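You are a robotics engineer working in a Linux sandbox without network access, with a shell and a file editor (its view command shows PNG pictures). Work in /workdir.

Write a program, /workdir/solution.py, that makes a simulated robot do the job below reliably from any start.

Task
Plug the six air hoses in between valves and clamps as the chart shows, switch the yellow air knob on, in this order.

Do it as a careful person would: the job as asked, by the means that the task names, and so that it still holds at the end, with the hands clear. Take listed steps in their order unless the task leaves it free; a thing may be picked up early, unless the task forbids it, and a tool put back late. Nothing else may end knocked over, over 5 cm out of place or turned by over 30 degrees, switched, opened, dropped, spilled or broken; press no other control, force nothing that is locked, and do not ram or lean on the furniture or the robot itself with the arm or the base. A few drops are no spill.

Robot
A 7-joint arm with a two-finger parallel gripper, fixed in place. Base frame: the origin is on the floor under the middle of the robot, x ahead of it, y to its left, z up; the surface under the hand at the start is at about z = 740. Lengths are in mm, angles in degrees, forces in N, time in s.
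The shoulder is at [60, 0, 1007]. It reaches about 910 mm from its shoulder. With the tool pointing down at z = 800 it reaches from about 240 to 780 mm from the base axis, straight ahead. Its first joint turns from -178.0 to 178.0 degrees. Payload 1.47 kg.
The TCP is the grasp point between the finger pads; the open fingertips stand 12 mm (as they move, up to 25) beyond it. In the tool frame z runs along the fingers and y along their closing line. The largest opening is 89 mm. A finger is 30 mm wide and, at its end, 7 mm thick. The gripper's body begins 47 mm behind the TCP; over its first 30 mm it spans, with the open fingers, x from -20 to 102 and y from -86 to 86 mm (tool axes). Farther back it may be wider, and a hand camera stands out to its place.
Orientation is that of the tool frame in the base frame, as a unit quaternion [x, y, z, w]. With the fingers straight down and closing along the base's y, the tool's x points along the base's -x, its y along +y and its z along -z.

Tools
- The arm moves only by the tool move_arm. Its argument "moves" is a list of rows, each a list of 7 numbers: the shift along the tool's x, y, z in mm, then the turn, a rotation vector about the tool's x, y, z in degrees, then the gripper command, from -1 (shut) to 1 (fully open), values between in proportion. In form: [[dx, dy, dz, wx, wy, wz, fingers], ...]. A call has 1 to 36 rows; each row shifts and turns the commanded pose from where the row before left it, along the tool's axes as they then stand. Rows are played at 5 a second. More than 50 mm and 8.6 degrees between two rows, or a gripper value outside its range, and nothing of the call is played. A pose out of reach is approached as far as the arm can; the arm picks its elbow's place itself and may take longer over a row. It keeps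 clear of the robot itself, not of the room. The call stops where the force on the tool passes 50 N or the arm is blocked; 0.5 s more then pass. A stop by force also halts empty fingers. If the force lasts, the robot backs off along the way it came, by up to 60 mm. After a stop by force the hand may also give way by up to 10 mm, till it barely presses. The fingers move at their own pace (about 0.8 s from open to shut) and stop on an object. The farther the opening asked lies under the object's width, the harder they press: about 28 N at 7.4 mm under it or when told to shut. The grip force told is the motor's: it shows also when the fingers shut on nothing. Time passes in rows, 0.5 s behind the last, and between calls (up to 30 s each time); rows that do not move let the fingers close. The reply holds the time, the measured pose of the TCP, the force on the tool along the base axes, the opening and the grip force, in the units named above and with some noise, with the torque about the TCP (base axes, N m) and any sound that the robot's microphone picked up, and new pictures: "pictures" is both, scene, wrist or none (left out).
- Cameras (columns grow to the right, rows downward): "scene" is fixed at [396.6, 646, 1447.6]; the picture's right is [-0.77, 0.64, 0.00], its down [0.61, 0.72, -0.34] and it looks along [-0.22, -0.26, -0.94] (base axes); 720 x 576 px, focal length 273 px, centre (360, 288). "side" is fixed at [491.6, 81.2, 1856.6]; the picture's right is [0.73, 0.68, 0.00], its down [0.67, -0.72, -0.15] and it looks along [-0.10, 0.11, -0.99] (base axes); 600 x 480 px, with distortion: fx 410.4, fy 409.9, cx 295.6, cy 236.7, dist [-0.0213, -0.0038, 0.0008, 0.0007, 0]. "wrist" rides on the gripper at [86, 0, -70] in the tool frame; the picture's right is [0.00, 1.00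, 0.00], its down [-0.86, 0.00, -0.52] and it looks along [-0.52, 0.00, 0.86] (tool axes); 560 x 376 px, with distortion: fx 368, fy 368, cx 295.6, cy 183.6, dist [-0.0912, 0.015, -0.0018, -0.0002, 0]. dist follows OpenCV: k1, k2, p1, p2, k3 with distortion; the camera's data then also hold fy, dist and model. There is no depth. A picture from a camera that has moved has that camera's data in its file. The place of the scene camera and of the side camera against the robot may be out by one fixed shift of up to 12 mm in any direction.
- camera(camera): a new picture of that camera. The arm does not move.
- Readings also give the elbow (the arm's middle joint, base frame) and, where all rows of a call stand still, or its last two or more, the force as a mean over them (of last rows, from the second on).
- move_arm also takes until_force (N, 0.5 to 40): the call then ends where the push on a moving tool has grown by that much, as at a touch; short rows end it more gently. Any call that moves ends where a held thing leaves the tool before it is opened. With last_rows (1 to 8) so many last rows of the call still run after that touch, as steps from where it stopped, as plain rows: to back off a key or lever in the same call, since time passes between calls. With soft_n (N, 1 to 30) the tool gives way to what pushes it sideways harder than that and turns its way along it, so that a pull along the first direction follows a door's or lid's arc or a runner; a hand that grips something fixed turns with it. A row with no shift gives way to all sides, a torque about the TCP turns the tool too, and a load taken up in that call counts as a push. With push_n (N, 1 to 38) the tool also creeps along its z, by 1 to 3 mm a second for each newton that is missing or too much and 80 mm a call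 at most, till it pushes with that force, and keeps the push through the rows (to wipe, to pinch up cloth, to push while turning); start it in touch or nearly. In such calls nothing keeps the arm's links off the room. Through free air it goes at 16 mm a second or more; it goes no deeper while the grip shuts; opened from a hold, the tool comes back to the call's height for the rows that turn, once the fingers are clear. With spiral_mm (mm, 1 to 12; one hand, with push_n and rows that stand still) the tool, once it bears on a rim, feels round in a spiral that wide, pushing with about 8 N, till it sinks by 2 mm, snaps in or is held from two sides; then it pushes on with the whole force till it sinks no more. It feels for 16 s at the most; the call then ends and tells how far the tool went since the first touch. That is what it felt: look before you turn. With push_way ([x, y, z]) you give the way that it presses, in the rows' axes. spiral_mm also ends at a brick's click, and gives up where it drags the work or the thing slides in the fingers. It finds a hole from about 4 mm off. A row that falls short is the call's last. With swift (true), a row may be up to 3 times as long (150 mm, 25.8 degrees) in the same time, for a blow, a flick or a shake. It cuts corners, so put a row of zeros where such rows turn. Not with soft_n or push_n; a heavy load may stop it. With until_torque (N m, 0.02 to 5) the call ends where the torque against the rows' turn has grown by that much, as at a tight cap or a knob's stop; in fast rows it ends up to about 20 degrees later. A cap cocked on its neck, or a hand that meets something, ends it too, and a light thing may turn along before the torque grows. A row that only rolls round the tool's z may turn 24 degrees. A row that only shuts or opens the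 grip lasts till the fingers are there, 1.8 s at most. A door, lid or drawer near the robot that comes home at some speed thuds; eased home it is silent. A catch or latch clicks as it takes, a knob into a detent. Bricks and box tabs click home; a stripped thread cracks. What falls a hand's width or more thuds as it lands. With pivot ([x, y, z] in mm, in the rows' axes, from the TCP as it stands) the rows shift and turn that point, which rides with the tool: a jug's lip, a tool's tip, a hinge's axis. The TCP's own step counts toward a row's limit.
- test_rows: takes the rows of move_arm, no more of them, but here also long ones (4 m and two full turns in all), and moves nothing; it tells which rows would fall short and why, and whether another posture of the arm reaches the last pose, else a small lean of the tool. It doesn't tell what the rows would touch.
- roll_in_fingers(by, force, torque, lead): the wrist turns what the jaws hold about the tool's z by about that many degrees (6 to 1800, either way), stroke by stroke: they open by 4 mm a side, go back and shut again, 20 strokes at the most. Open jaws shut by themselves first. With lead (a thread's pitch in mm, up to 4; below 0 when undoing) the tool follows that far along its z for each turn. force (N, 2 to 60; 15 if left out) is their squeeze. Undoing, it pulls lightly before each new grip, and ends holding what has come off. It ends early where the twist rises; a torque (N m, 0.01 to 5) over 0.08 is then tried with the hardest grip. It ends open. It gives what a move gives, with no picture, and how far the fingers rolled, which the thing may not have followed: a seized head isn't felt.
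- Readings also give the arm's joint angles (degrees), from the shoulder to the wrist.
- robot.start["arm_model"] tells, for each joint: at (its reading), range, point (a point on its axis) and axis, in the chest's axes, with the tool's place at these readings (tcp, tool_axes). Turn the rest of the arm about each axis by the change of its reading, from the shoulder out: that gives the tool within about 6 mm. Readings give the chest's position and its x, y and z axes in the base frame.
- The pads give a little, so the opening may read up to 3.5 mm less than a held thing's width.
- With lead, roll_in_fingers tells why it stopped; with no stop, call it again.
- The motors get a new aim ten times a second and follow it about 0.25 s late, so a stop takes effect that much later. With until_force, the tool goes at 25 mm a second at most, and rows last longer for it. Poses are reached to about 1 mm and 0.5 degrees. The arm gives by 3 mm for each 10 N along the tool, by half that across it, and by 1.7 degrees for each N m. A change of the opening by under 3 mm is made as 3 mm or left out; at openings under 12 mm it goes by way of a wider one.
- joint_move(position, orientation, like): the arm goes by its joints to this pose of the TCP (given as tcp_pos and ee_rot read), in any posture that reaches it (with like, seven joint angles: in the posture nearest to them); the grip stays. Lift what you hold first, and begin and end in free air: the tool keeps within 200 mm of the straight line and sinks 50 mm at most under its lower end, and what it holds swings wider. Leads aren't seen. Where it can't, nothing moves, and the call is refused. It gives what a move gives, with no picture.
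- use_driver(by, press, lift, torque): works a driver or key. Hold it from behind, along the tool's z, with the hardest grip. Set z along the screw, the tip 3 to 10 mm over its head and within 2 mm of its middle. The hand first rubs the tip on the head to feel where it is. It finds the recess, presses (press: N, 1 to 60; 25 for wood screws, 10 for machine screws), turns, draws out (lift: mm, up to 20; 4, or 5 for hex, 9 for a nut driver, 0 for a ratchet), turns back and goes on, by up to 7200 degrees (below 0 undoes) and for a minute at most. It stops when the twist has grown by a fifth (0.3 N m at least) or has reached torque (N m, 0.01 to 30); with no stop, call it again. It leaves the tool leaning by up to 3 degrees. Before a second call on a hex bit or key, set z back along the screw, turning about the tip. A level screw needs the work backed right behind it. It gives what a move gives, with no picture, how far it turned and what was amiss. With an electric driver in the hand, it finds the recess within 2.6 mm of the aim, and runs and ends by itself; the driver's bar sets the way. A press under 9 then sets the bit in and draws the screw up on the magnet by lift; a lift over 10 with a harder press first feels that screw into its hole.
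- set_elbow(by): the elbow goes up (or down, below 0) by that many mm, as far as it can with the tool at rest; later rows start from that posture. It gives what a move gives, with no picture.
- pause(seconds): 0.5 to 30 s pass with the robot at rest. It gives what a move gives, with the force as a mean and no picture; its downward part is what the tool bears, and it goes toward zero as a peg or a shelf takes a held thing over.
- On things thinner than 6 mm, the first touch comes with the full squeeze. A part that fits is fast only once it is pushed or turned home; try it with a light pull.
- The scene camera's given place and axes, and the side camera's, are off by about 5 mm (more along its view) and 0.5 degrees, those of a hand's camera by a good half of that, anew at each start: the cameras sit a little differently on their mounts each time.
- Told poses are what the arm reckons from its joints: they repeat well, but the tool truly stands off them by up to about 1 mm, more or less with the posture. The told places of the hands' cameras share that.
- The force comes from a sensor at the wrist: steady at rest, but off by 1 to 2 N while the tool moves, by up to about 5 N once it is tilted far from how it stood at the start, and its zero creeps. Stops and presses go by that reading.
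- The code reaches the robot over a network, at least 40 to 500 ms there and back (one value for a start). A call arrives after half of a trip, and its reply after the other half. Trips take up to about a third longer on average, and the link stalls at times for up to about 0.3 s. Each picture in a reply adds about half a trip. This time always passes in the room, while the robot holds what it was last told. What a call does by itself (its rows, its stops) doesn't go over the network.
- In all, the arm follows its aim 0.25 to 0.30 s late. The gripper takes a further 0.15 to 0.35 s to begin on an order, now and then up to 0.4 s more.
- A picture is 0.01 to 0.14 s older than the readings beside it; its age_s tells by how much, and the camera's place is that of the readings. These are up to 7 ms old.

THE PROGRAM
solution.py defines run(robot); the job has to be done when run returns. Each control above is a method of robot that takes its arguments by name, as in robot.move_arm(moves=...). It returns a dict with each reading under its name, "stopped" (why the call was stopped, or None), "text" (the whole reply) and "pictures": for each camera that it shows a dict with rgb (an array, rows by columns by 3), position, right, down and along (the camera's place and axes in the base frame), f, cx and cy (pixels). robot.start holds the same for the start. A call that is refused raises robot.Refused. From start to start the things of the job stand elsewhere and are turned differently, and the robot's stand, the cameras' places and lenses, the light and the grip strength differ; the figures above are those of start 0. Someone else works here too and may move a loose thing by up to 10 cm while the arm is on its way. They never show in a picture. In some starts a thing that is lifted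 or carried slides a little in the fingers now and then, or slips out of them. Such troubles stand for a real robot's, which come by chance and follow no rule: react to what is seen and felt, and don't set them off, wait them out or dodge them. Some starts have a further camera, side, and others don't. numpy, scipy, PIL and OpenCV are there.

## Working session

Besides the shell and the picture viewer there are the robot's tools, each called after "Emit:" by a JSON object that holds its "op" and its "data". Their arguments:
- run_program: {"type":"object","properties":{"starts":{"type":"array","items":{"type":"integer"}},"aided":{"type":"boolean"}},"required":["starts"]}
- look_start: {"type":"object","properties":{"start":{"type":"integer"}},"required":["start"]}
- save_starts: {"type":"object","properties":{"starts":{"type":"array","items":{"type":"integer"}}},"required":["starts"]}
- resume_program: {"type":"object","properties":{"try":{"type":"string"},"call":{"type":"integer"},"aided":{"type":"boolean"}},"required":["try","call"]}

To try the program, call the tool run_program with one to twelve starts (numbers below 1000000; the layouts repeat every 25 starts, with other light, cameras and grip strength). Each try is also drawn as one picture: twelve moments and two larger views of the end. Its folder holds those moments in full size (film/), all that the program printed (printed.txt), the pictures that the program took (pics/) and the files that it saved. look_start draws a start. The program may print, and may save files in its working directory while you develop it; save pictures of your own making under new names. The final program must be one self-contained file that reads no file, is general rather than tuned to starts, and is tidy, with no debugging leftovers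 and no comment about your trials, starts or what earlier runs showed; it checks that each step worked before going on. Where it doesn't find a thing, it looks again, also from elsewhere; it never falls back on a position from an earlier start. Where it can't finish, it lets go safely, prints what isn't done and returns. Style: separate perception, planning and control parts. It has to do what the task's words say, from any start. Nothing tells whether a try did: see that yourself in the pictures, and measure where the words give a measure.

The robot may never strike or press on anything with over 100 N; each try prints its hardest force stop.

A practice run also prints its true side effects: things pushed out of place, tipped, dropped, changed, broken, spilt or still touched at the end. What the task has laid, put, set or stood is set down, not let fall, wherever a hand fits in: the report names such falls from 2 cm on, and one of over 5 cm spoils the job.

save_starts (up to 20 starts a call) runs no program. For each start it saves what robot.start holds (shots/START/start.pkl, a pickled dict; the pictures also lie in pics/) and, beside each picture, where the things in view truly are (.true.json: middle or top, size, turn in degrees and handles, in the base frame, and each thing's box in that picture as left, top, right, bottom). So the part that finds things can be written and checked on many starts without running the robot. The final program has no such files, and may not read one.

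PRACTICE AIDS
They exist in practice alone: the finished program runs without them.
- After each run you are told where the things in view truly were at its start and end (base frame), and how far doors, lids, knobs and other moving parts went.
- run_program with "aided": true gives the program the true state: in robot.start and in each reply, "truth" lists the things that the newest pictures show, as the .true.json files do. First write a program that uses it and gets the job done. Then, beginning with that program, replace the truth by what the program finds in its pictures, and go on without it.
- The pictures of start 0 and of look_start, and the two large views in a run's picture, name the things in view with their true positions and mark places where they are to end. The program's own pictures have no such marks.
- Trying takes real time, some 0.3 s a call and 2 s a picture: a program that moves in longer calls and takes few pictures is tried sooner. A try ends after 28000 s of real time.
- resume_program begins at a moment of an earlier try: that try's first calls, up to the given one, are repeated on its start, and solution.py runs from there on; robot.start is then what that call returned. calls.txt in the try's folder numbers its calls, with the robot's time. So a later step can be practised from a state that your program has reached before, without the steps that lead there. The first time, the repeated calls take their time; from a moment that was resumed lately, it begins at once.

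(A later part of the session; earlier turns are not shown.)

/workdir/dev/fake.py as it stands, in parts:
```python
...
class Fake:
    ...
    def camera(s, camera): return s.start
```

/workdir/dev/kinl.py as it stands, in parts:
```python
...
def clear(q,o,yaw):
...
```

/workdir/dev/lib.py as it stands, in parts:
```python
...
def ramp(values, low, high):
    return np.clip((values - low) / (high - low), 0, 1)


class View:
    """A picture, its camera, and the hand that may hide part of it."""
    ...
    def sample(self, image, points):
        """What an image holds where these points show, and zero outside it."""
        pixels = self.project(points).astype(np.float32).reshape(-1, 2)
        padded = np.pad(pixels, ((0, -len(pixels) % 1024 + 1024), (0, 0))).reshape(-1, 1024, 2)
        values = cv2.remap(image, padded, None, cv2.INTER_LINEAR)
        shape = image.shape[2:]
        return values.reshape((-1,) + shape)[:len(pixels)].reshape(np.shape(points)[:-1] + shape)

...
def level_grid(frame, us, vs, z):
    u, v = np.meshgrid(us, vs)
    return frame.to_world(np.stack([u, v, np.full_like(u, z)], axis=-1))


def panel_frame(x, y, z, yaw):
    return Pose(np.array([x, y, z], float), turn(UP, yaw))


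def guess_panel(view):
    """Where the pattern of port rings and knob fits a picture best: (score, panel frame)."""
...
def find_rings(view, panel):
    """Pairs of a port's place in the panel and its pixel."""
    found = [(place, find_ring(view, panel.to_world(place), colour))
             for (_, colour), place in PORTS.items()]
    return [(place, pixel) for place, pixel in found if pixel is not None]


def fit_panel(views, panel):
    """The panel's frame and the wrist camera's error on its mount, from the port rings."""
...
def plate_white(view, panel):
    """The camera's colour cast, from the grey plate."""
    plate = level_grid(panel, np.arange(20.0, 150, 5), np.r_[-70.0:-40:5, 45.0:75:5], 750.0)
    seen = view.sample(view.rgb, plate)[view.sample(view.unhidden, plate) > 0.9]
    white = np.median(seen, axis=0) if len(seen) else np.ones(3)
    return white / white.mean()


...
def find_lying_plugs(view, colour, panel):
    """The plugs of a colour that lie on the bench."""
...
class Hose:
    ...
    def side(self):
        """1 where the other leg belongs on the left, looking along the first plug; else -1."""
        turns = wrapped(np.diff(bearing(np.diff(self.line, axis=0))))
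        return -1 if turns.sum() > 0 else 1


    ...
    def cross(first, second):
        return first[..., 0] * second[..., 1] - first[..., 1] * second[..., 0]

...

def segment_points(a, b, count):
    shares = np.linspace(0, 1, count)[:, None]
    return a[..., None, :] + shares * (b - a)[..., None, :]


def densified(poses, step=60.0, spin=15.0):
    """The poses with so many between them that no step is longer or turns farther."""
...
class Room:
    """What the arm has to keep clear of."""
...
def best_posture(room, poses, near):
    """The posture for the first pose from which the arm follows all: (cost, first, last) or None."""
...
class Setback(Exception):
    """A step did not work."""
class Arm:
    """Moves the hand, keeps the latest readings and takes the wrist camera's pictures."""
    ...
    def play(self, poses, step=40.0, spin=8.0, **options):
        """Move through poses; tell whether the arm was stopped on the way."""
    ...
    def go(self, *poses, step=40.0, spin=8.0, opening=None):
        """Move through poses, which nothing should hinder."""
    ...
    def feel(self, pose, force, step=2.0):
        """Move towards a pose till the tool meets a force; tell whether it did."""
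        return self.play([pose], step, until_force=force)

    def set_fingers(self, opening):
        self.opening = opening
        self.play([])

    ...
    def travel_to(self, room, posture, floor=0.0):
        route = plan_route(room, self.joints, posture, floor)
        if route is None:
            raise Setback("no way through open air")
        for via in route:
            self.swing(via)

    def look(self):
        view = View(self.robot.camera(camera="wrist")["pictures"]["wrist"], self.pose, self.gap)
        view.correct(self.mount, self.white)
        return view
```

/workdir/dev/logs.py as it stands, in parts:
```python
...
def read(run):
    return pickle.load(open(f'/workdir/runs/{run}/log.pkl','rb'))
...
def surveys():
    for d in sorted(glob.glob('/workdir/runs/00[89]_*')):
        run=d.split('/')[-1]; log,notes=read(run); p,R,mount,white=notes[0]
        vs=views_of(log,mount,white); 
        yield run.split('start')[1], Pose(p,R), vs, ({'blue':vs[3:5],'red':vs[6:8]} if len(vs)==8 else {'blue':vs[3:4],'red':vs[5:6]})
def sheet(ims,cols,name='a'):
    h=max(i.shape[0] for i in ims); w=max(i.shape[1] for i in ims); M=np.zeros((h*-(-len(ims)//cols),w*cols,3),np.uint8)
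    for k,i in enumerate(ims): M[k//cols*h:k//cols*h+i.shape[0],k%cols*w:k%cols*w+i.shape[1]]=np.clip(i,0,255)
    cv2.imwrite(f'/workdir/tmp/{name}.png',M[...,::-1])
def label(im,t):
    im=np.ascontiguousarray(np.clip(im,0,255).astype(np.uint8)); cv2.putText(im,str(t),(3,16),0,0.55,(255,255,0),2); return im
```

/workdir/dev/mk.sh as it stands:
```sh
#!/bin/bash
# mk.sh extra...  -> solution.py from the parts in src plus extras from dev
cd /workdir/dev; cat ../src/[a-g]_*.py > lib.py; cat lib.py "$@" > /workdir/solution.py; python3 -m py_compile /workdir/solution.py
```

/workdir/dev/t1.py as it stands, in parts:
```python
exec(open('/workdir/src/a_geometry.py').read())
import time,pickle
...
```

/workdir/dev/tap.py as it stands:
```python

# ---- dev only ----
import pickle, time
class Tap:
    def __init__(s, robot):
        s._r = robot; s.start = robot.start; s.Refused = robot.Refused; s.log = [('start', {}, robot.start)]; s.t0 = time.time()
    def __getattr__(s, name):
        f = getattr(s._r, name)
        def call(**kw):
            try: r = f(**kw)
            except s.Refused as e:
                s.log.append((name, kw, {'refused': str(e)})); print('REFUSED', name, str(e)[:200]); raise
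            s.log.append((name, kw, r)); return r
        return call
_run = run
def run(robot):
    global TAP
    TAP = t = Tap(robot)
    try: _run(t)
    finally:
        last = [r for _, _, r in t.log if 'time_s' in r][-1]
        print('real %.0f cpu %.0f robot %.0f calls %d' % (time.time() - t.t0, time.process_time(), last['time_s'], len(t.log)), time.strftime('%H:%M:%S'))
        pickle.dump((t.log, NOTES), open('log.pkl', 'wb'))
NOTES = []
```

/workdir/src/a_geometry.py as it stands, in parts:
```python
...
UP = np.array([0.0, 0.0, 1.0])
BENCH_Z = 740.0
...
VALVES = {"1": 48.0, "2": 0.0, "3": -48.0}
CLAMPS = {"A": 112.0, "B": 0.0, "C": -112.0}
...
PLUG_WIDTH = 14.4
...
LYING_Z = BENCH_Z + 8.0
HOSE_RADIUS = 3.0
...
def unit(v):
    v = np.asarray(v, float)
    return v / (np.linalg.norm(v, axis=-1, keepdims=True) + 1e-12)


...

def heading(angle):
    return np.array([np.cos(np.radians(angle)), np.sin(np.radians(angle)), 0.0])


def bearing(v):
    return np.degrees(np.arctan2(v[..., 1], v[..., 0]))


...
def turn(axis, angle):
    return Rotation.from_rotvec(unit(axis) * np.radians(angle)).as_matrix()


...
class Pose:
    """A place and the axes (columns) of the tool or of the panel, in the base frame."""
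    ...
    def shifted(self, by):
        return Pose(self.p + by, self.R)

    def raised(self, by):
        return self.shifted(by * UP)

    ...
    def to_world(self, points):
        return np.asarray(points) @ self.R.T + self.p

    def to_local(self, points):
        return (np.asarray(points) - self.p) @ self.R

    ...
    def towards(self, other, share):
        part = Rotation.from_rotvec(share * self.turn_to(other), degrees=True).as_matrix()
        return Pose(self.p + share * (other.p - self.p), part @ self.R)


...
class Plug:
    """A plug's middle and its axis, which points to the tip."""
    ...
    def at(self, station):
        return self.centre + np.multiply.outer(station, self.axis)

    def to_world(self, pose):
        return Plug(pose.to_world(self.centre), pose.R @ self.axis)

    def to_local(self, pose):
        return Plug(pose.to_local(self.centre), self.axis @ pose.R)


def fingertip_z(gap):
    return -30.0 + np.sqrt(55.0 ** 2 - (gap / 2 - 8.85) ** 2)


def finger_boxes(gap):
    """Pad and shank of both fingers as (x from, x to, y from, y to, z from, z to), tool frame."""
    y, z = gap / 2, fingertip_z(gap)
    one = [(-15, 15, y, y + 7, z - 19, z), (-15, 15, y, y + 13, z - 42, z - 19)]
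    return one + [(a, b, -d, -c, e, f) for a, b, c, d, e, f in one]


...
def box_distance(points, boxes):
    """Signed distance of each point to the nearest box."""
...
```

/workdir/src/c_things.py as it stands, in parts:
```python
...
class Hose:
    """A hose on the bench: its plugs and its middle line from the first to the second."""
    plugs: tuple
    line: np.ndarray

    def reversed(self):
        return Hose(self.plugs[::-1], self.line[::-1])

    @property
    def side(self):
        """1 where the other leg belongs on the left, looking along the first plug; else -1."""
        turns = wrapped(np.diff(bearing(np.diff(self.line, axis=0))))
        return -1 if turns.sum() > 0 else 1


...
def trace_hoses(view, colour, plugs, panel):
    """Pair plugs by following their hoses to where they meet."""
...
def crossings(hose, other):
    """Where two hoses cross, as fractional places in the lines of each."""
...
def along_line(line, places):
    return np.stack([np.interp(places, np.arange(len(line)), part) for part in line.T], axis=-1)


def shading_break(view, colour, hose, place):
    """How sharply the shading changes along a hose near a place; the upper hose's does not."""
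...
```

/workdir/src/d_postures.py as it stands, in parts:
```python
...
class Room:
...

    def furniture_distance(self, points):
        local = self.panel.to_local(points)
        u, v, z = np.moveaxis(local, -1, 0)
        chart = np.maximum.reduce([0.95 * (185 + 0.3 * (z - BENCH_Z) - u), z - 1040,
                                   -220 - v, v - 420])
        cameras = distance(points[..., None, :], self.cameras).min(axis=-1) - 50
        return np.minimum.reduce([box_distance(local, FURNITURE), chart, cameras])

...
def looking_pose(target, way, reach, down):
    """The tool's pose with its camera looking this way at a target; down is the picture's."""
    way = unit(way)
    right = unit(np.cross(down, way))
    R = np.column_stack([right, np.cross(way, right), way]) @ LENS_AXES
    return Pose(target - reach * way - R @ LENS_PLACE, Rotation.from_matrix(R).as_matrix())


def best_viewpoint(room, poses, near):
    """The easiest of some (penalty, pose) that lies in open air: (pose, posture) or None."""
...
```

View /workdir/tmp/a.png

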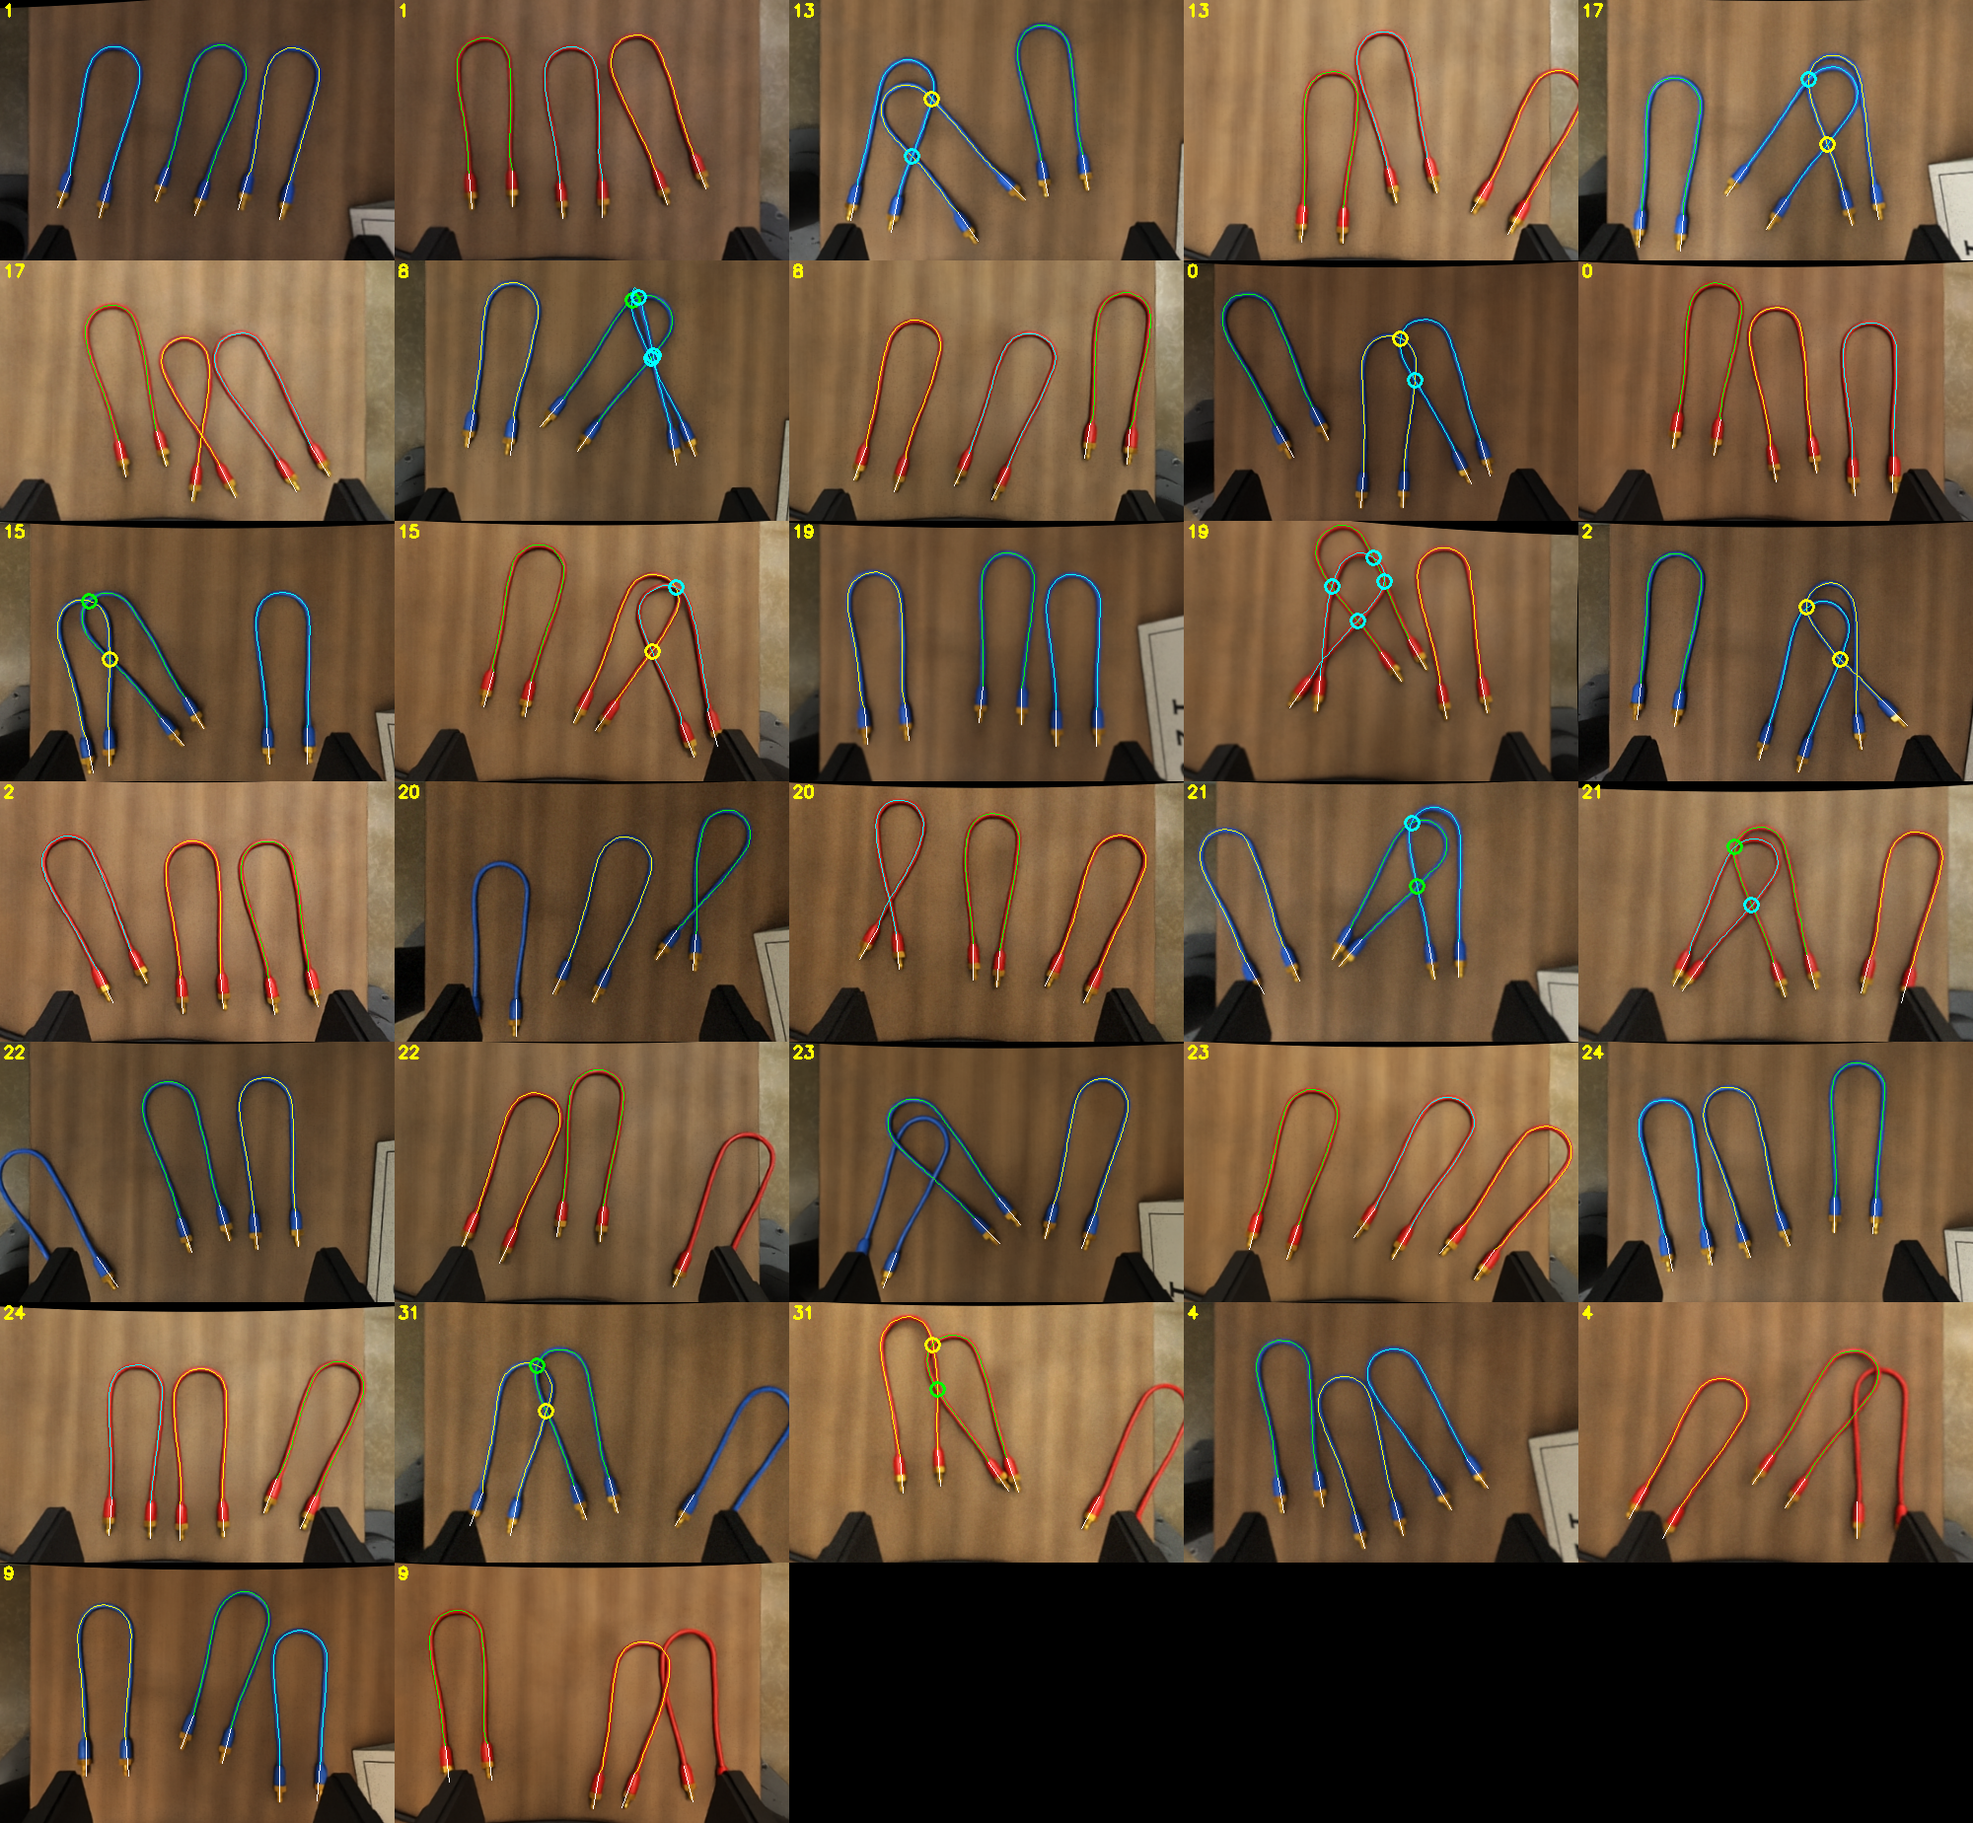

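```bash
cd /workdir/src; cat >> b_views.py <<'E'

def read_chart(view, panel):
    """Which clamp each valve feeds, by the chart's straight blue lines; None if it is unclear."""
    v, z = np.meshgrid(np.arange(420.0, -260, -1), np.arange(760.0, 1040))
    face = panel.to_world(np.stack([215 + 0.36 * (z - BENCH_Z), v, z], axis=-1))
    blue, red = (view.sample(view.maps[colour], face) for colour in ("blue", "red"))
    disc = cv2.getStructuringElement(cv2.MORPH_ELLIPSE, (9, 9))
    blobs = cv2.morphologyEx((blue > 0.4).astype(np.uint8), cv2.MORPH_OPEN, disc)
    _, _, stats, dots = cv2.connectedComponentsWithStats(blobs)
    paper = cv2.blur(view.sample(view.rgb, face).min(axis=-1), (45, 45))
    bright = paper[dots[1:, 1].astype(int), dots[1:, 0].astype(int)] > 0.45 * paper.max()
    dots = dots[1:][bright & (stats[1:, 4] > 80) & (stats[1:, 4] < 450)]
    if len(dots) != 6:
        return None
    dots = dots[np.argsort(dots[:, 1])]
    valves, clamps = (row[np.argsort(row[:, 0])] for row in (dots[:3], dots[3:]))
    tint = view.sample(np.log(view.rgb[..., 2] + 8) - np.log(view.rgb[..., 0] + 8), face)
    thin = cv2.morphologyEx(tint, cv2.MORPH_TOPHAT, disc)
    ink = cv2.dilate(np.maximum.reduce([ramp(thin, 0.1, 0.3), blue, 0.6 * red]), np.ones((3, 3)))
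    lines = np.round(segment_points(valves[:, None], clamps[None], 60)).astype(int)
    drawn = ink[lines[..., 1], lines[..., 0]].mean(axis=-1)
    order = max(itertools.permutations(range(3)), key=lambda o: drawn[range(3), o].sum())
    if drawn[range(3), order].min() < 0.8:
        return None
    return {valve: list(CLAMPS)[k] for valve, k in zip(VALVES, order)}

E
python3 - <<'E'
s=open('d_postures.py').read()
f='''def segment_points(a, b, count):
    shares = np.linspace(0, 1, count)[:, None]
    return a[..., None, :] + shares * (b - a)[..., None, :]


'''
s=s.replace(f,''); open('d_postures.py','w').write(s)
s=open('a_geometry.py').read(); s=s.replace("def heading(",f+"def heading("); open('a_geometry.py','w').write(s)
E
cd ../dev; ./mk.sh survey.py tap.py; cat > t4.py <<'E'
from logs import *
import lib,inspect
src=inspect.getsource(read_chart).replace("    if len(dots) != 6:","    D['n']=len(dots); D['a']=stats[1:,4]; D['im']=view.sample(view.rgb,face)[::-1]\n    if len(dots) != 6:").replace("    order = max","    D['d']=drawn\n    order = max")
D={}; exec(src)
ims=[]
for s,panel,vs,hv in surveys():
    D.clear(); r=read_chart(vs[1],panel); print(s,r,D['n'],D['a'],np.round(D.get('d',0),2).tolist()); ims.append(label(cv2.resize(D['im'],None,fx=.7,fy=.7),s))
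sheet(ims,4)
E
python3 t4.py
```

```text
1 {'1': 'B', '2': 'A', '3': 'C'} 6 [ 219  202  209  205 3480  204 3024  187] [[0.38999998569488525, 1.0, 0.23999999463558197], [1.0, 0.3799999952316284, 0.27000001072883606], [0.3400000035762787, 0.3400000035762787, 1.0]]
13 {'1': 'B', '2': 'A', '3': 'C'} 6 [ 212  193  188  200  195  167 2511 3519] [[0.3799999952316284, 1.0, 0.25], [1.0, 0.3700000047683716, 0.2800000011920929], [0.3400000035762787, 0.3400000035762787, 1.0]]
17 {'1': 'B', '2': 'A', '3': 'C'} 6 [ 224  215  219  212  207  195 2054 3778] [[0.3499999940395355, 1.0, 0.25], [1.0, 0.3700000047683716, 0.28999999165534973], [0.3400000035762787, 0.3400000035762787, 1.0]]
8 {'1': 'B', '2': 'A', '3': 'C'} 6 [ 202  203  195 3231 3378  205  192  174] [[0.38999998569488525, 1.0, 0.25999999046325684], [1.0, 0.3700000047683716, 0.3199999928474426], [0.3799999952316284, 0.4000000059604645, 1.0]]
0 {'1': 'B', '2': 'A', '3': 'C'} 6 [ 157  162  155 3075 2885  146  154  153] [[0.4000000059604645, 1.0, 0.2800000011920929], [1.0, 0.3700000047683716, 0.3199999928474426], [0.4000000059604645, 0.36000001430511475, 1.0]]
15 {'1': 'B', '2': 'A', '3': 'C'} 6 [ 193  185  187 2416 3326  185  183  164] [[0.3700000047683716, 1.0, 0.27000001072883606], [1.0, 0.3700000047683716, 0.30000001192092896], [0.3700000047683716, 0.3700000047683716, 1.0]]
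19 {'1': 'B', '2': 'A', '3': 'C'} 6 [ 221  214  215  198 4977  209  200] [[0.3199999928474426, 1.0, 0.23000000417232513], [1.0, 0.3499999940395355, 0.23999999463558197], [0.30000001192092896, 0.30000001192092896, 1.0]]
2 {'1': 'B', '2': 'A', '3': 'C'} 6 [ 197  195  186 2325 3028  202  189  158] [[0.38999998569488525, 1.0, 0.27000001072883606], [1.0, 0.36000001430511475, 0.3199999928474426], [0.4000000059604645, 0.3799999952316284, 1.0]]
20 {'1': 'B', '2': 'A', '3': 'C'} 6 [220 208 198 212 206 179 468  90 967 758 109] [[0.36000001430511475, 1.0, 0.25], [1.0, 0.3700000047683716, 0.30000001192092896], [0.3799999952316284, 0.3799999952316284, 1.0]]
21 {'1': 'B', '2': 'A', '3': 'C'} 6 [ 206  210  207 1865  192 2951  209  177] [[0.3400000035762787, 1.0, 0.2199999988079071], [1.0, 0.3700000047683716, 0.25], [0.3199999928474426, 0.3199999928474426, 1.0]]
22 {'1': 'B', '2': 'A', '3': 'C'} 6 [ 210  205  199 4925  204  193  167] [[0.38999998569488525, 1.0, 0.25999999046325684], [1.0, 0.36000001430511475, 0.3100000023841858], [0.3799999952316284, 0.3799999952316284, 1.0]]
23 {'1': 'B', '2': 'A', '3': 'C'} 6 [ 231  224  223  214  796  220 3522  204] [[0.3499999940395355, 1.0, 0.25999999046325684], [1.0, 0.3700000047683716, 0.3199999928474426], [0.3700000047683716, 0.36000001430511475, 1.0]]
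24 {'1': 'B', '2': 'A', '3': 'C'} 6 [ 203  195  199 2480 3237  191  192  180] [[0.3799999952316284, 1.0, 0.25999999046325684], [1.0, 0.3799999952316284, 0.2800000011920929], [0.36000001430511475, 0.36000001430511475, 1.0]]
31 {'1': 'B', '2': 'A', '3': 'C'} 6 [  33  163  170  155 4460  644  163  140  161] [[0.3700000047683716, 1.0, 0.23999999463558197], [1.0, 0.3799999952316284, 0.27000001072883606], [0.3499999940395355, 0.3100000023841858, 1.0]]
4 {'1': 'B', '2': 'A', '3': 'C'} 6 [ 221  199  197  217 4264  206  183] [[0.3199999928474426, 1.0, 0.2199999988079071], [1.0, 0.36000001430511475, 0.25], [0.30000001192092896, 0.3100000023841858, 1.0]]
9 {'1': 'B', '2': 'A', '3': 'C'} 6 [ 223  207  213 1301  204 3223  212  179] [[0.36000001430511475, 1.0, 0.25999999046325684], [1.0, 0.3700000047683716, 0.33000001311302185], [0.3700000047683716, 0.3799999952316284, 1.0]]
```

View /workdir/tmp/a.png

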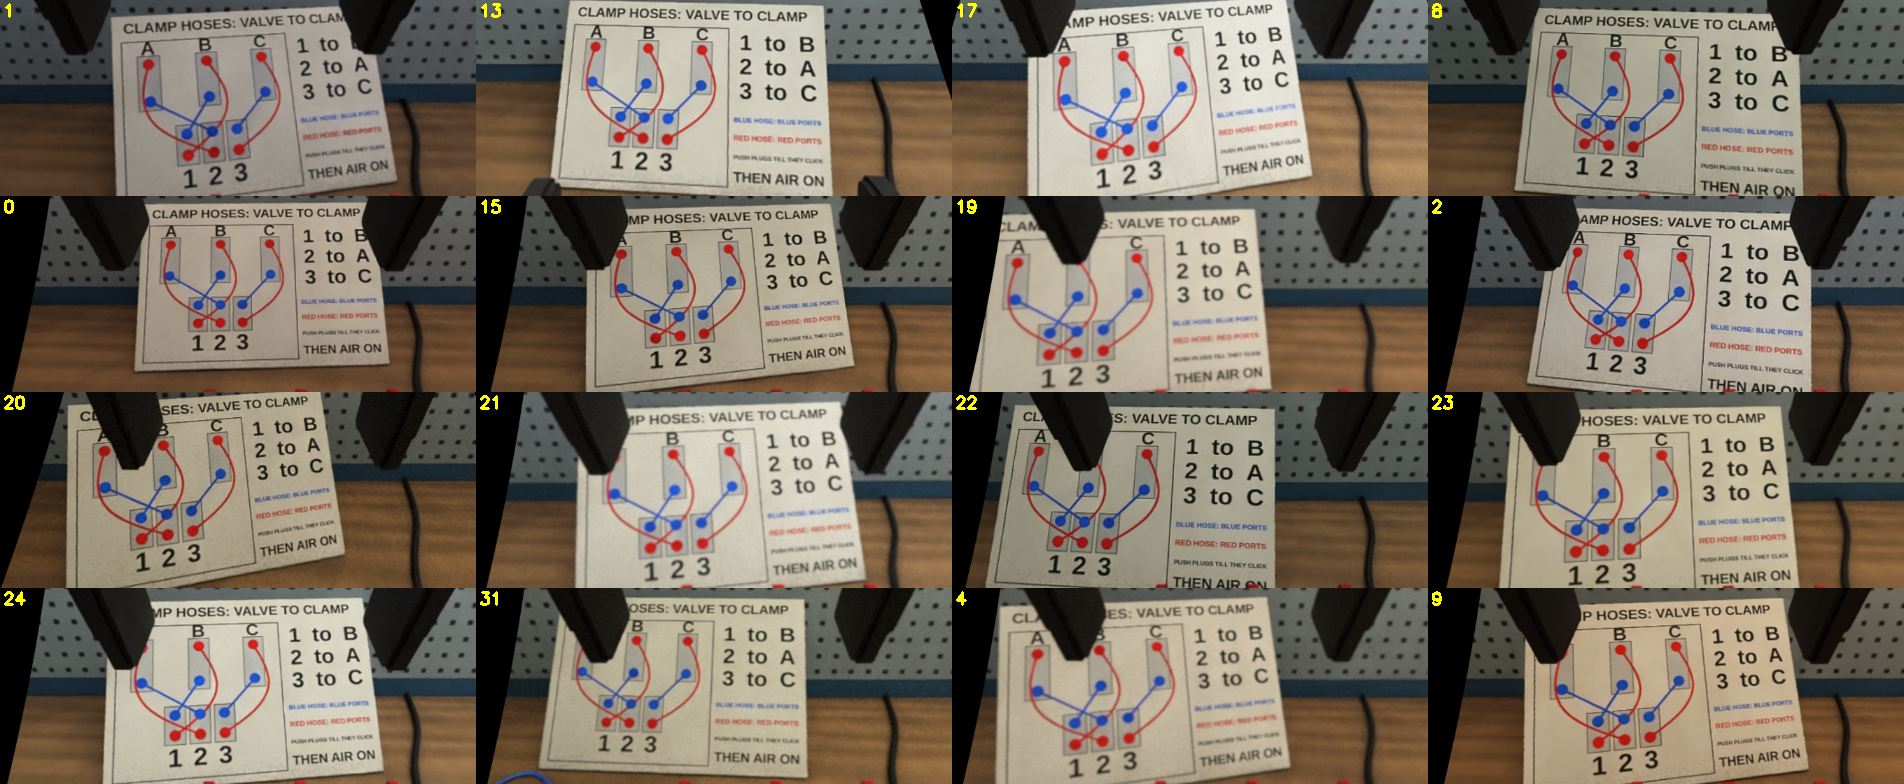

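```bash
cd /workdir/src; sed -i 's/np.arange(760.0, 1040)/np.arange(740.0, 1040)/' b_views.py; cat > e_plans.py <<'E'

def grip_for(slant, depth):
    """A plug as it lies in the fingers, slanting towards the camera's side.

    One corner of the fingertips reaches past the plug's axis by the depth; the other stays behind
    the collar's face, so that it clears the port.
    """
    s, c = np.sin(np.radians(slant)), np.cos(np.radians(slant))
    axis, under = np.array([s, 0, c]), np.array([-c, 0, s])
    corner = np.array([-15.0, 0, fingertip_z(PLUG_WIDTH)])
    return Plug(corner - depth * under - (6.0 - 30 * s) * axis, axis)


def holding_pose(grip, plug, forward):
    """The tool's pose that has a plug in this grip, with the fingers leaning forward past it."""
    def axes(axis, beyond):
        beyond = unit(beyond - (beyond @ axis) * axis)
        return np.column_stack([axis, beyond, np.cross(axis, beyond)])

    R = axes(plug.axis, forward) @ axes(grip.axis, np.array([-1.0, 0, 0])).T
    return Pose(plug.centre - R @ grip.centre, R)

E
cd ../dev; ./mk.sh survey.py tap.py; cat > t5.py <<'E'
from logs import *
import time
D=[]
for s,panel,vs,hv in surveys():
    room=Room(panel,[[0,0,3000.]])
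    for c,sg in (('blue',1),('red',-1)):
        w=hv[c][0]; plugs=find_lying_plugs(w,c,panel); out=[]
        for p in sorted(plugs,key=lambda p:panel.to_local(p.centre)[0]):
            r=''
            for th in (36,42):
                g=holding_pose(grip_for(th,7),p,-UP)
                f=best_posture(room,[g.shifted(90*UP-40*p.axis),g,g.raised(60)],np.zeros(7)); r+='Y' if f else '-'
            l=p.to_local(panel); out.append('%4d,%4d %s'%(l.centre[0],bearing(l.axis),r))
        print(s.ljust(2),c.ljust(4),panel.to_local(np.zeros(3))[:2].round(),' | '.join(out))
E
python3 t5.py
```

```text
1  blue [-517.   49.] -169,-109 YY | -118,-104 YY |  -45,-109 -- |    4,-109 -- |   57,-104 -- |  109,-104 --
1  red  [-517.   49.] -135, 110 -Y |  -87, 110 -- |  -12,  90 YY |   39,  95 -- |  101,  90 -- |  154,  95 --
13 blue [-566.  202.] -168,-100 YY | -117,-100 YY |  -23, -55 YY |   32, -45 YY |   73, -80 YY |  124, -80 -Y
13 red  [-566.  202.] -171,  59 YY | -125,  59 YY |  -64, 104 -- |  -12, 104 -- |   48,  89 -- |   99,  84 --
17 blue [-467.  149.] -171, -94 YY | -119, -94 YY |  -49,-124 YY |    1,-124 YY |   89, -74 YY |  126, -79 YY
17 red  [-467.  149.] -154, 120 -- | -113, 120 -- |  -37, 115 -- |    3,  80 -- |   46, 105 -- |   95, 100 --
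8  blue [-518.    1.] -153,-100 -Y | -101, -95 -Y |  -51,-130 -- |   -5,-125 -- |  102, -80 -- |  121, -70 --
8  red  [-518.    1.] -179,  84 YY | -127,  79 YY |  -16,  64 YY |   31,  64 YY |  109,  69 YY |  160,  69 YY
0  blue [-566.  151.] -122, -60 YY |  -77, -65 YY |  -24, -95 YY |   28, -90 YY |  103, -65 YY |  131, -75 YY
0  red  [-566.  151.] -148,  89 -- |  -97,  94 -- |  -47,  99 -- |    3,  99 -- |   74,  79 -- |  127,  79 --
15 blue [-567.   50.] -137, -79 YY | -113, -89 YY |  -32, -49 YY |   -4, -59 YY |   89, -84 -- |  138, -89 --
15 red  [-567.   50.] -152, 105 YY | -121, 110 -Y |  -17,  55 YY |   13,  65 YY |   81,  80 -- |  131,  75 --
19 blue [-517.   51.] -153, -85 YY | -101, -85 YY |   -7, -95 -- |   44, -90 -- |   87, -90 -- |  139, -90 --
19 red  [-517.   51.] -129,  99 YY |  -77,  99 -Y |  -45, 119 -- |  -12, 124 -- |   79,  84 -- |  103,  54 YY
2  blue [-566.  102.] -173, -95 YY | -125,-100 YY |  -15,-105 -Y |   35,-105 -- |  105, -80 -- |  150, -45 YY
2  red  [-566.  102.] -146, 104 -- |  -93,  99 -- |  -31,  94 -- |   20,  94 -- |   75, 114 -- |  117, 114 --
20 blue [-467.  201.]  -96, -90 YY |  -40,-115 YY |    9,-115 YY |   94,-125 -- |  129, -95 YY
20 red  [-467.  201.] -132,  64 -Y |  -83,  64 -- |  -14,  84 -- |   17,  89 -- |  113,  94 -- |  149,  59 --
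21 blue [-615.  106.] -159, -60 YY | -113, -65 YY |  -50,-120 -- |  -38,-130 -- |   63, -80 -- |   97, -90 --
21 red  [-615.  106.] -165,  74 YY | -113,  74 YY |  -44, 104 -- |   -3, 109 -- |  105,  54 -- |  120,  64 --
22 blue [-567.   -1.] -114, -54 YY |  -14, -69 YY |   33, -74 -- |   73, -84 -- |  125, -84 --
22 red  [-567.   -1.] -111,  65 YY |  -11,  85 YY |   41,  80 -Y |  107,  65 YY |  155,  65 --
23 blue [-517.  100.] -123,-110 YY |    0, -45 YY |   28, -50 YY |   79,-105 -- |  128,-110 --
23 red  [-517.  100.] -130,  54 YY |  -88,  49 YY |  -25,  59 YY |   21,  54 YY |  112,  69 -- |  161,  74 --
24 blue [-617.   98.] -135, -79 YY |  -84, -79 YY |  -39, -69 YY |    9, -69 YY |   74, -89 -- |  124, -94 --
24 red  [-617.   98.] -139,  65 YY |  -91,  70 YY |  -32,  95 -- |   22,  90 -- |   59,  90 -- |  110,  85 --
31 blue [-517.   99.] -147,-109 YY |  -99, -99 YY |  -15, -69 YY |   26, -74 YY |  116,-119 --
31 red  [-517.   99.] -131,  60 YY |  -32, 110 -- |  -14, 125 -- |   60,  95 -- |  107,  95 --
4  blue [-568.  149.] -127, -79 YY |  -77, -79 YY |  -27, -74 YY |   21, -74 YY |   76, -59 YY |  121, -54 YY
4  red  [-568.  149.] -102,  90 -- |  -24,  55 YY |   17,  55 -- |  132,  60 -- |  175,  60 --
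9  blue [-517.   50.] -141, -89 YY |  -89, -84 YY |  -13,-109 -- |   36,-104 -- |  103, -89 -- |  153, -94 --
9  red  [-517.   50.] -121, 105 YY |  -45,  70 YY |   -5,  80 YY |  129,  95 -- |  183,  95 --
```

```bash
cd /workdir/src; python3 - <<'E'
s=open('d_postures.py').read()
s=s.replace('''    def furniture_distance(self, points):''','''    def place(self, u, v, z):
        return self.panel.to_world(np.array([u, v, z], float))

    def way(self, angle, tilt=90.0):
        """A direction that leans from straight down towards an angle in the panel's frame."""
        return (np.sin(np.radians(tilt)) * self.panel.R @ heading(angle)
                - np.cos(np.radians(tilt)) * UP)

    def furniture_distance(self, points):''')
open('d_postures.py','w').write(s)
s=open('c_things.py').read()
s+='''
def crossings_of(view, colour, hose, hoses):
    """Where others cross a hose: (place in its line, how clearly it lies on top, or below 0 not)."""
    return [(place, np.log(shading_break(view, colour, other, its)
                           / shading_break(view, colour, hose, place)))
            for other in hoses if other is not hose for place, its in crossings(hose, other)]


def find_hoses(view, colour, panel):
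    """The hoses of a colour on the bench, and all plugs seen there."""
    plugs = find_lying_plugs(view, colour, panel)
    hoses = trace_hoses(view, colour, plugs, panel)
    for hose in hoses:
        hose.crossed = crossings_of(view, colour, hose, hoses)
    return hoses, plugs

'''
s=s.replace('''    line: np.ndarray

    def reversed(self):
        return Hose(self.plugs[::-1], self.line[::-1])
''','''    line: np.ndarray
    crossed: list = ()

    def reversed(self):
        return Hose(self.plugs[::-1], self.line[::-1],
                    [(len(self.line) - 1 - place, above) for place, above in self.crossed])
''')
open('c_things.py','w').write(s)
E
cat >> e_plans.py <<'E'

def plug_beads(plug):
    """Balls that fill a plug, as rows of x, y, z and radius."""
    return np.column_stack([plug.at(np.array([-19.0, -12, -4, 4, 12, 20])), [5, 7, 7, 8, 4, 3]])


def hose_beads(line):
    points = along_line(line, np.arange(0, len(line) - 0.9, 0.5))
    return np.column_stack([points, np.full(len(points), HOSE_RADIUS)])


def finger_room(pose, opening, beads):
    """How far the open fingers keep from the beads on their way down to a pose."""
    points = np.stack([pose.raised(height).to_local(beads[:, :3]) for height in (0, 6)])
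    return (box_distance(points, finger_boxes(opening)) - beads[:, 3]).min()


def tangle_cost(hose):
    """How badly a hose may catch on others when it is lifted by its first plug.

    It comes free best when it lies on top nearest to its bend, and the crossed leg trails.
    """
    if not hose.crossed:
        return 0.0
    middle = len(hose.line) // 2
    above = min(hose.crossed, key=lambda crossing: abs(crossing[0] - middle))[1]
    if all(clearly > 0 for _, clearly in hose.crossed):
        return 5.0
    held_leg = np.mean([place for place, _ in hose.crossed]) < middle
    return 20.0 + 200.0 * (above < 0) + 100.0 * held_leg


def pinch_pose(spot, towards, lean, bench):
    """Fingers round a spot, just over the bench, leaning this way with the camera on top."""
    s, c = np.sin(np.radians(lean)), np.cos(np.radians(lean))
    x, z = c * towards + s * UP, s * towards - c * UP
    height = spot[2] - bench - 1
    inward = min(15.0, height / (2 * s + 1e-6))
    held = [inward - 15, 0, fingertip_z(PLUG_WIDTH) - (height - inward * s) / c]
    R = np.column_stack([x, np.cross(z, x), z])
    return Pose(spot - R @ held, R)


def pinch_options(room, hose, beads):
    """Ways to take a hose by its first plug or leg: (cost, pose, opening, width held)."""
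    plug, bench = hose.plugs[0], room.panel.p[2] + BENCH_Z
    spots = [(0.0, plug.at(-8), plug.axis, PLUG_WIDTH)]
    spots += [(25.0 + k, hose.line[k], unit(hose.line[k - 1] - hose.line[k + 1]), 2 * HOSE_RADIUS)
              for k in (3, 5, 7, 10, 13, 17)]
    options = []
    for (cost, spot, along, width), skew, sense, lean in itertools.product(
            spots, (0, -20, 20, -35, 35), (1, -1), (0, 20, 35)):
        pose = pinch_pose(spot, turn(UP, skew) @ along * sense, lean, bench)
        opening = width + 11 + 0.45 * abs(skew)
        if (lean or not skew) and finger_room(pose, opening, beads) > 1:
            options.append((cost + 0.6 * abs(skew) + 0.2 * lean, pose, opening, width))
    return sorted(options, key=lambda option: option[0])

E
cat > g_job.py <<'E'

# =================================================================================================
# The job
# =================================================================================================


class Job:
    def __init__(self, robot):
        self.arm = Arm(robot)
        self.overviews = {name: View(picture) for name, picture in robot.start["pictures"].items()}
        self.room = None

    def look_from(self, poses):
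        """A picture from the easiest of some (penalty, pose), or None if none can be reached."""
        found = best_viewpoint(self.room, poses, self.arm.joints)
        if found is None:
            return None
        self.arm.travel_to(self.room, found[1])
        return self.arm.look()

    def look_down_at(self, u, v, z, reach, rolls):
        room = self.room
        return self.look_from([
            (tilt + 10 * k, looking_pose(room.place(u, v, z), room.way(0, tilt), reach,
                                         room.way(roll)))
            for k, roll in enumerate(rolls) for tilt in (0, 10, 20, 30)])

    def find_panel(self):
        """Find the panel, and learn from it how the wrist camera is set."""
        cameras = [view.eye.p for name, view in self.overviews.items() if name != "wrist"]
        guesses = sorted(map(guess_panel, self.overviews.values()), key=lambda guess: -guess[0])
        sweep = [panel_frame(*(500 * heading(angle)), angle) for angle in (0, 45, -45)]
        for guess in [frame for _, frame in guesses] + sweep:
            room = self.room = Room(guess, cameras)
            views = [self.look_down_at(20, 0, 790, 380, (-60, 60, -120, 120))]
            if views[0] is None:
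                continue
            guess = guess_panel(views[0])[1]
            if len(find_rings(views[0], guess)) < 6:
                continue
            room.panel = fit_panel(views, guess)[0]
            self.arm.white = plate_white(views[0], room.panel)
            for side in (1, -1):
                views.append(self.look_from([
                    (abs(angle - 90) / 3, looking_pose(room.place(10, 0, 790), room.way(
                        -side * angle, 25), 250, room.way(-side * angle)))
                    for angle in (45, 60, 75, 90)]))
            room.panel, self.arm.mount = fit_panel([view for view in views if view], room.panel)
            return
        raise Setback("the panel was not found")

    def find_chart(self):
        room = self.room
        for v, reach in ((130, 430), (40, 480), (220, 480), (130, 370)):
            view = self.look_from([
                (0, looking_pose(room.place(250, v, 880), room.way(0, tilt), reach, sense * UP))
                for sense in (1, -1) for tilt in (45, 55)])
            if view and (chart := read_chart(view, room.panel)):
                return chart
        raise Setback("the chart could not be read")

    def survey_bench(self, colour, expected):
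        """Look for the hoses of a colour beside the panel; returns them and all plugs seen."""
        def tint(side):
            area = level_grid(self.room.panel, np.arange(-200.0, 150, 3),
                              side * np.arange(210.0, 480, 3), LYING_Z)
            return sum(view.sample(view.maps[colour], area).sum()
                       for view in self.overviews.values())

        likely, best = max((1, -1), key=tint), ([], [])
        for side, u, v in [(likely, 0, 295), (likely, -130, 300), (likely, 130, 300),
                           (likely, 0, 420), (likely, 0, 190), (-likely, 0, 295)]:
            view = self.look_down_at(u, side * v, LYING_Z, 430, -side * np.array([90, 70, 110]))
            found = find_hoses(view, colour, self.room.panel) if view else best
            best = max(best, found, key=lambda seen: len(seen[0]))
            if len(best[0]) >= expected:
                break
        return best

    def settle_on_bench(self, pose):
        """Lower the open fingers round something till they almost touch the bench."""
        arm = self.arm
        arm.go(pose.raised(14))
        arm.feel(pose.raised(-4), 3)
        height = arm.pose.p[2] - pose.p[2]
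        if height > 2.5:
            arm.go(pose.raised(40))
            raise Setback("the fingers came down on something")
        arm.go(pose.raised(height + 1.2))

E
cat > ../dev/x1.py <<'E'
def things(r):
    return [(t['name'].replace(' hose','').replace('air',''),np.round(t['centre']).astype(int).tolist()) for t in r.get('truth',[])]
def run(robot):
    job = Job(robot); arm = job.arm; job.find_panel(); room = job.room
    NOTES.append((room.panel.p, room.panel.R, arm.mount, arm.white))
    for colour in ('red', 'blue'):
        hoses, plugs = job.survey_bench(colour, 3)
        beads = np.vstack([hose_beads(h.line) for h in hoses] + [plug_beads(p) for p in plugs])
        ends = [e for h in hoses if h.crossed for e in (h, h.reversed())]
        if not ends: continue
        hose = min(ends, key=tangle_cost); side = np.sign(room.panel.to_local(hose.line[0])[1])
        done = False
        for cost, pose, opening, width in pinch_options(room, hose, beads):
            for inward in (0, 60, 120):
                top = pose.shifted(330 * UP + room.way(90) * side * 60 - inward * unit(pose.p * [1, 1, 0]))
                f = best_posture(room, [pose.raised(100), pose, pose.raised(40), top], arm.joints)
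                if f: break
            if not f: continue
            print(colour, 'tangle', tangle_cost(hose), 'cost', cost, 'width', width, 'inward', inward)
            arm.travel_to(room, f[1]); arm.go(pose.raised(40), opening=opening); job.settle_on_bench(pose)
            arm.set_fingers(0 if width > 10 else 2); print('gap', arm.gap)
            a = pose.raised(40); arm.go(a, step=20)
            for k in (.33, .66, 1):
                arm.play([a.towards(top, k)], 20, pictures='scene')
            robot.camera(camera='wrist')
            down = pose.shifted(room.way(90) * side * 60 - inward * unit(pose.p * [1, 1, 0]))
            arm.play([top.towards(down, .5)], 20, pictures='scene')
            arm.go(down.raised(10), step=20); arm.feel(down.raised(-2), 3); arm.set_fingers(30); arm.go(down.raised(120))
            job.look_down_at(0, side * 320, 748, 430, -side * np.array([90, 70, 110]))
            break
        else: print(colour, 'no pinch')
E
cd ../dev; ./mk.sh x1.py tap.py
```

```text
(no output)
```

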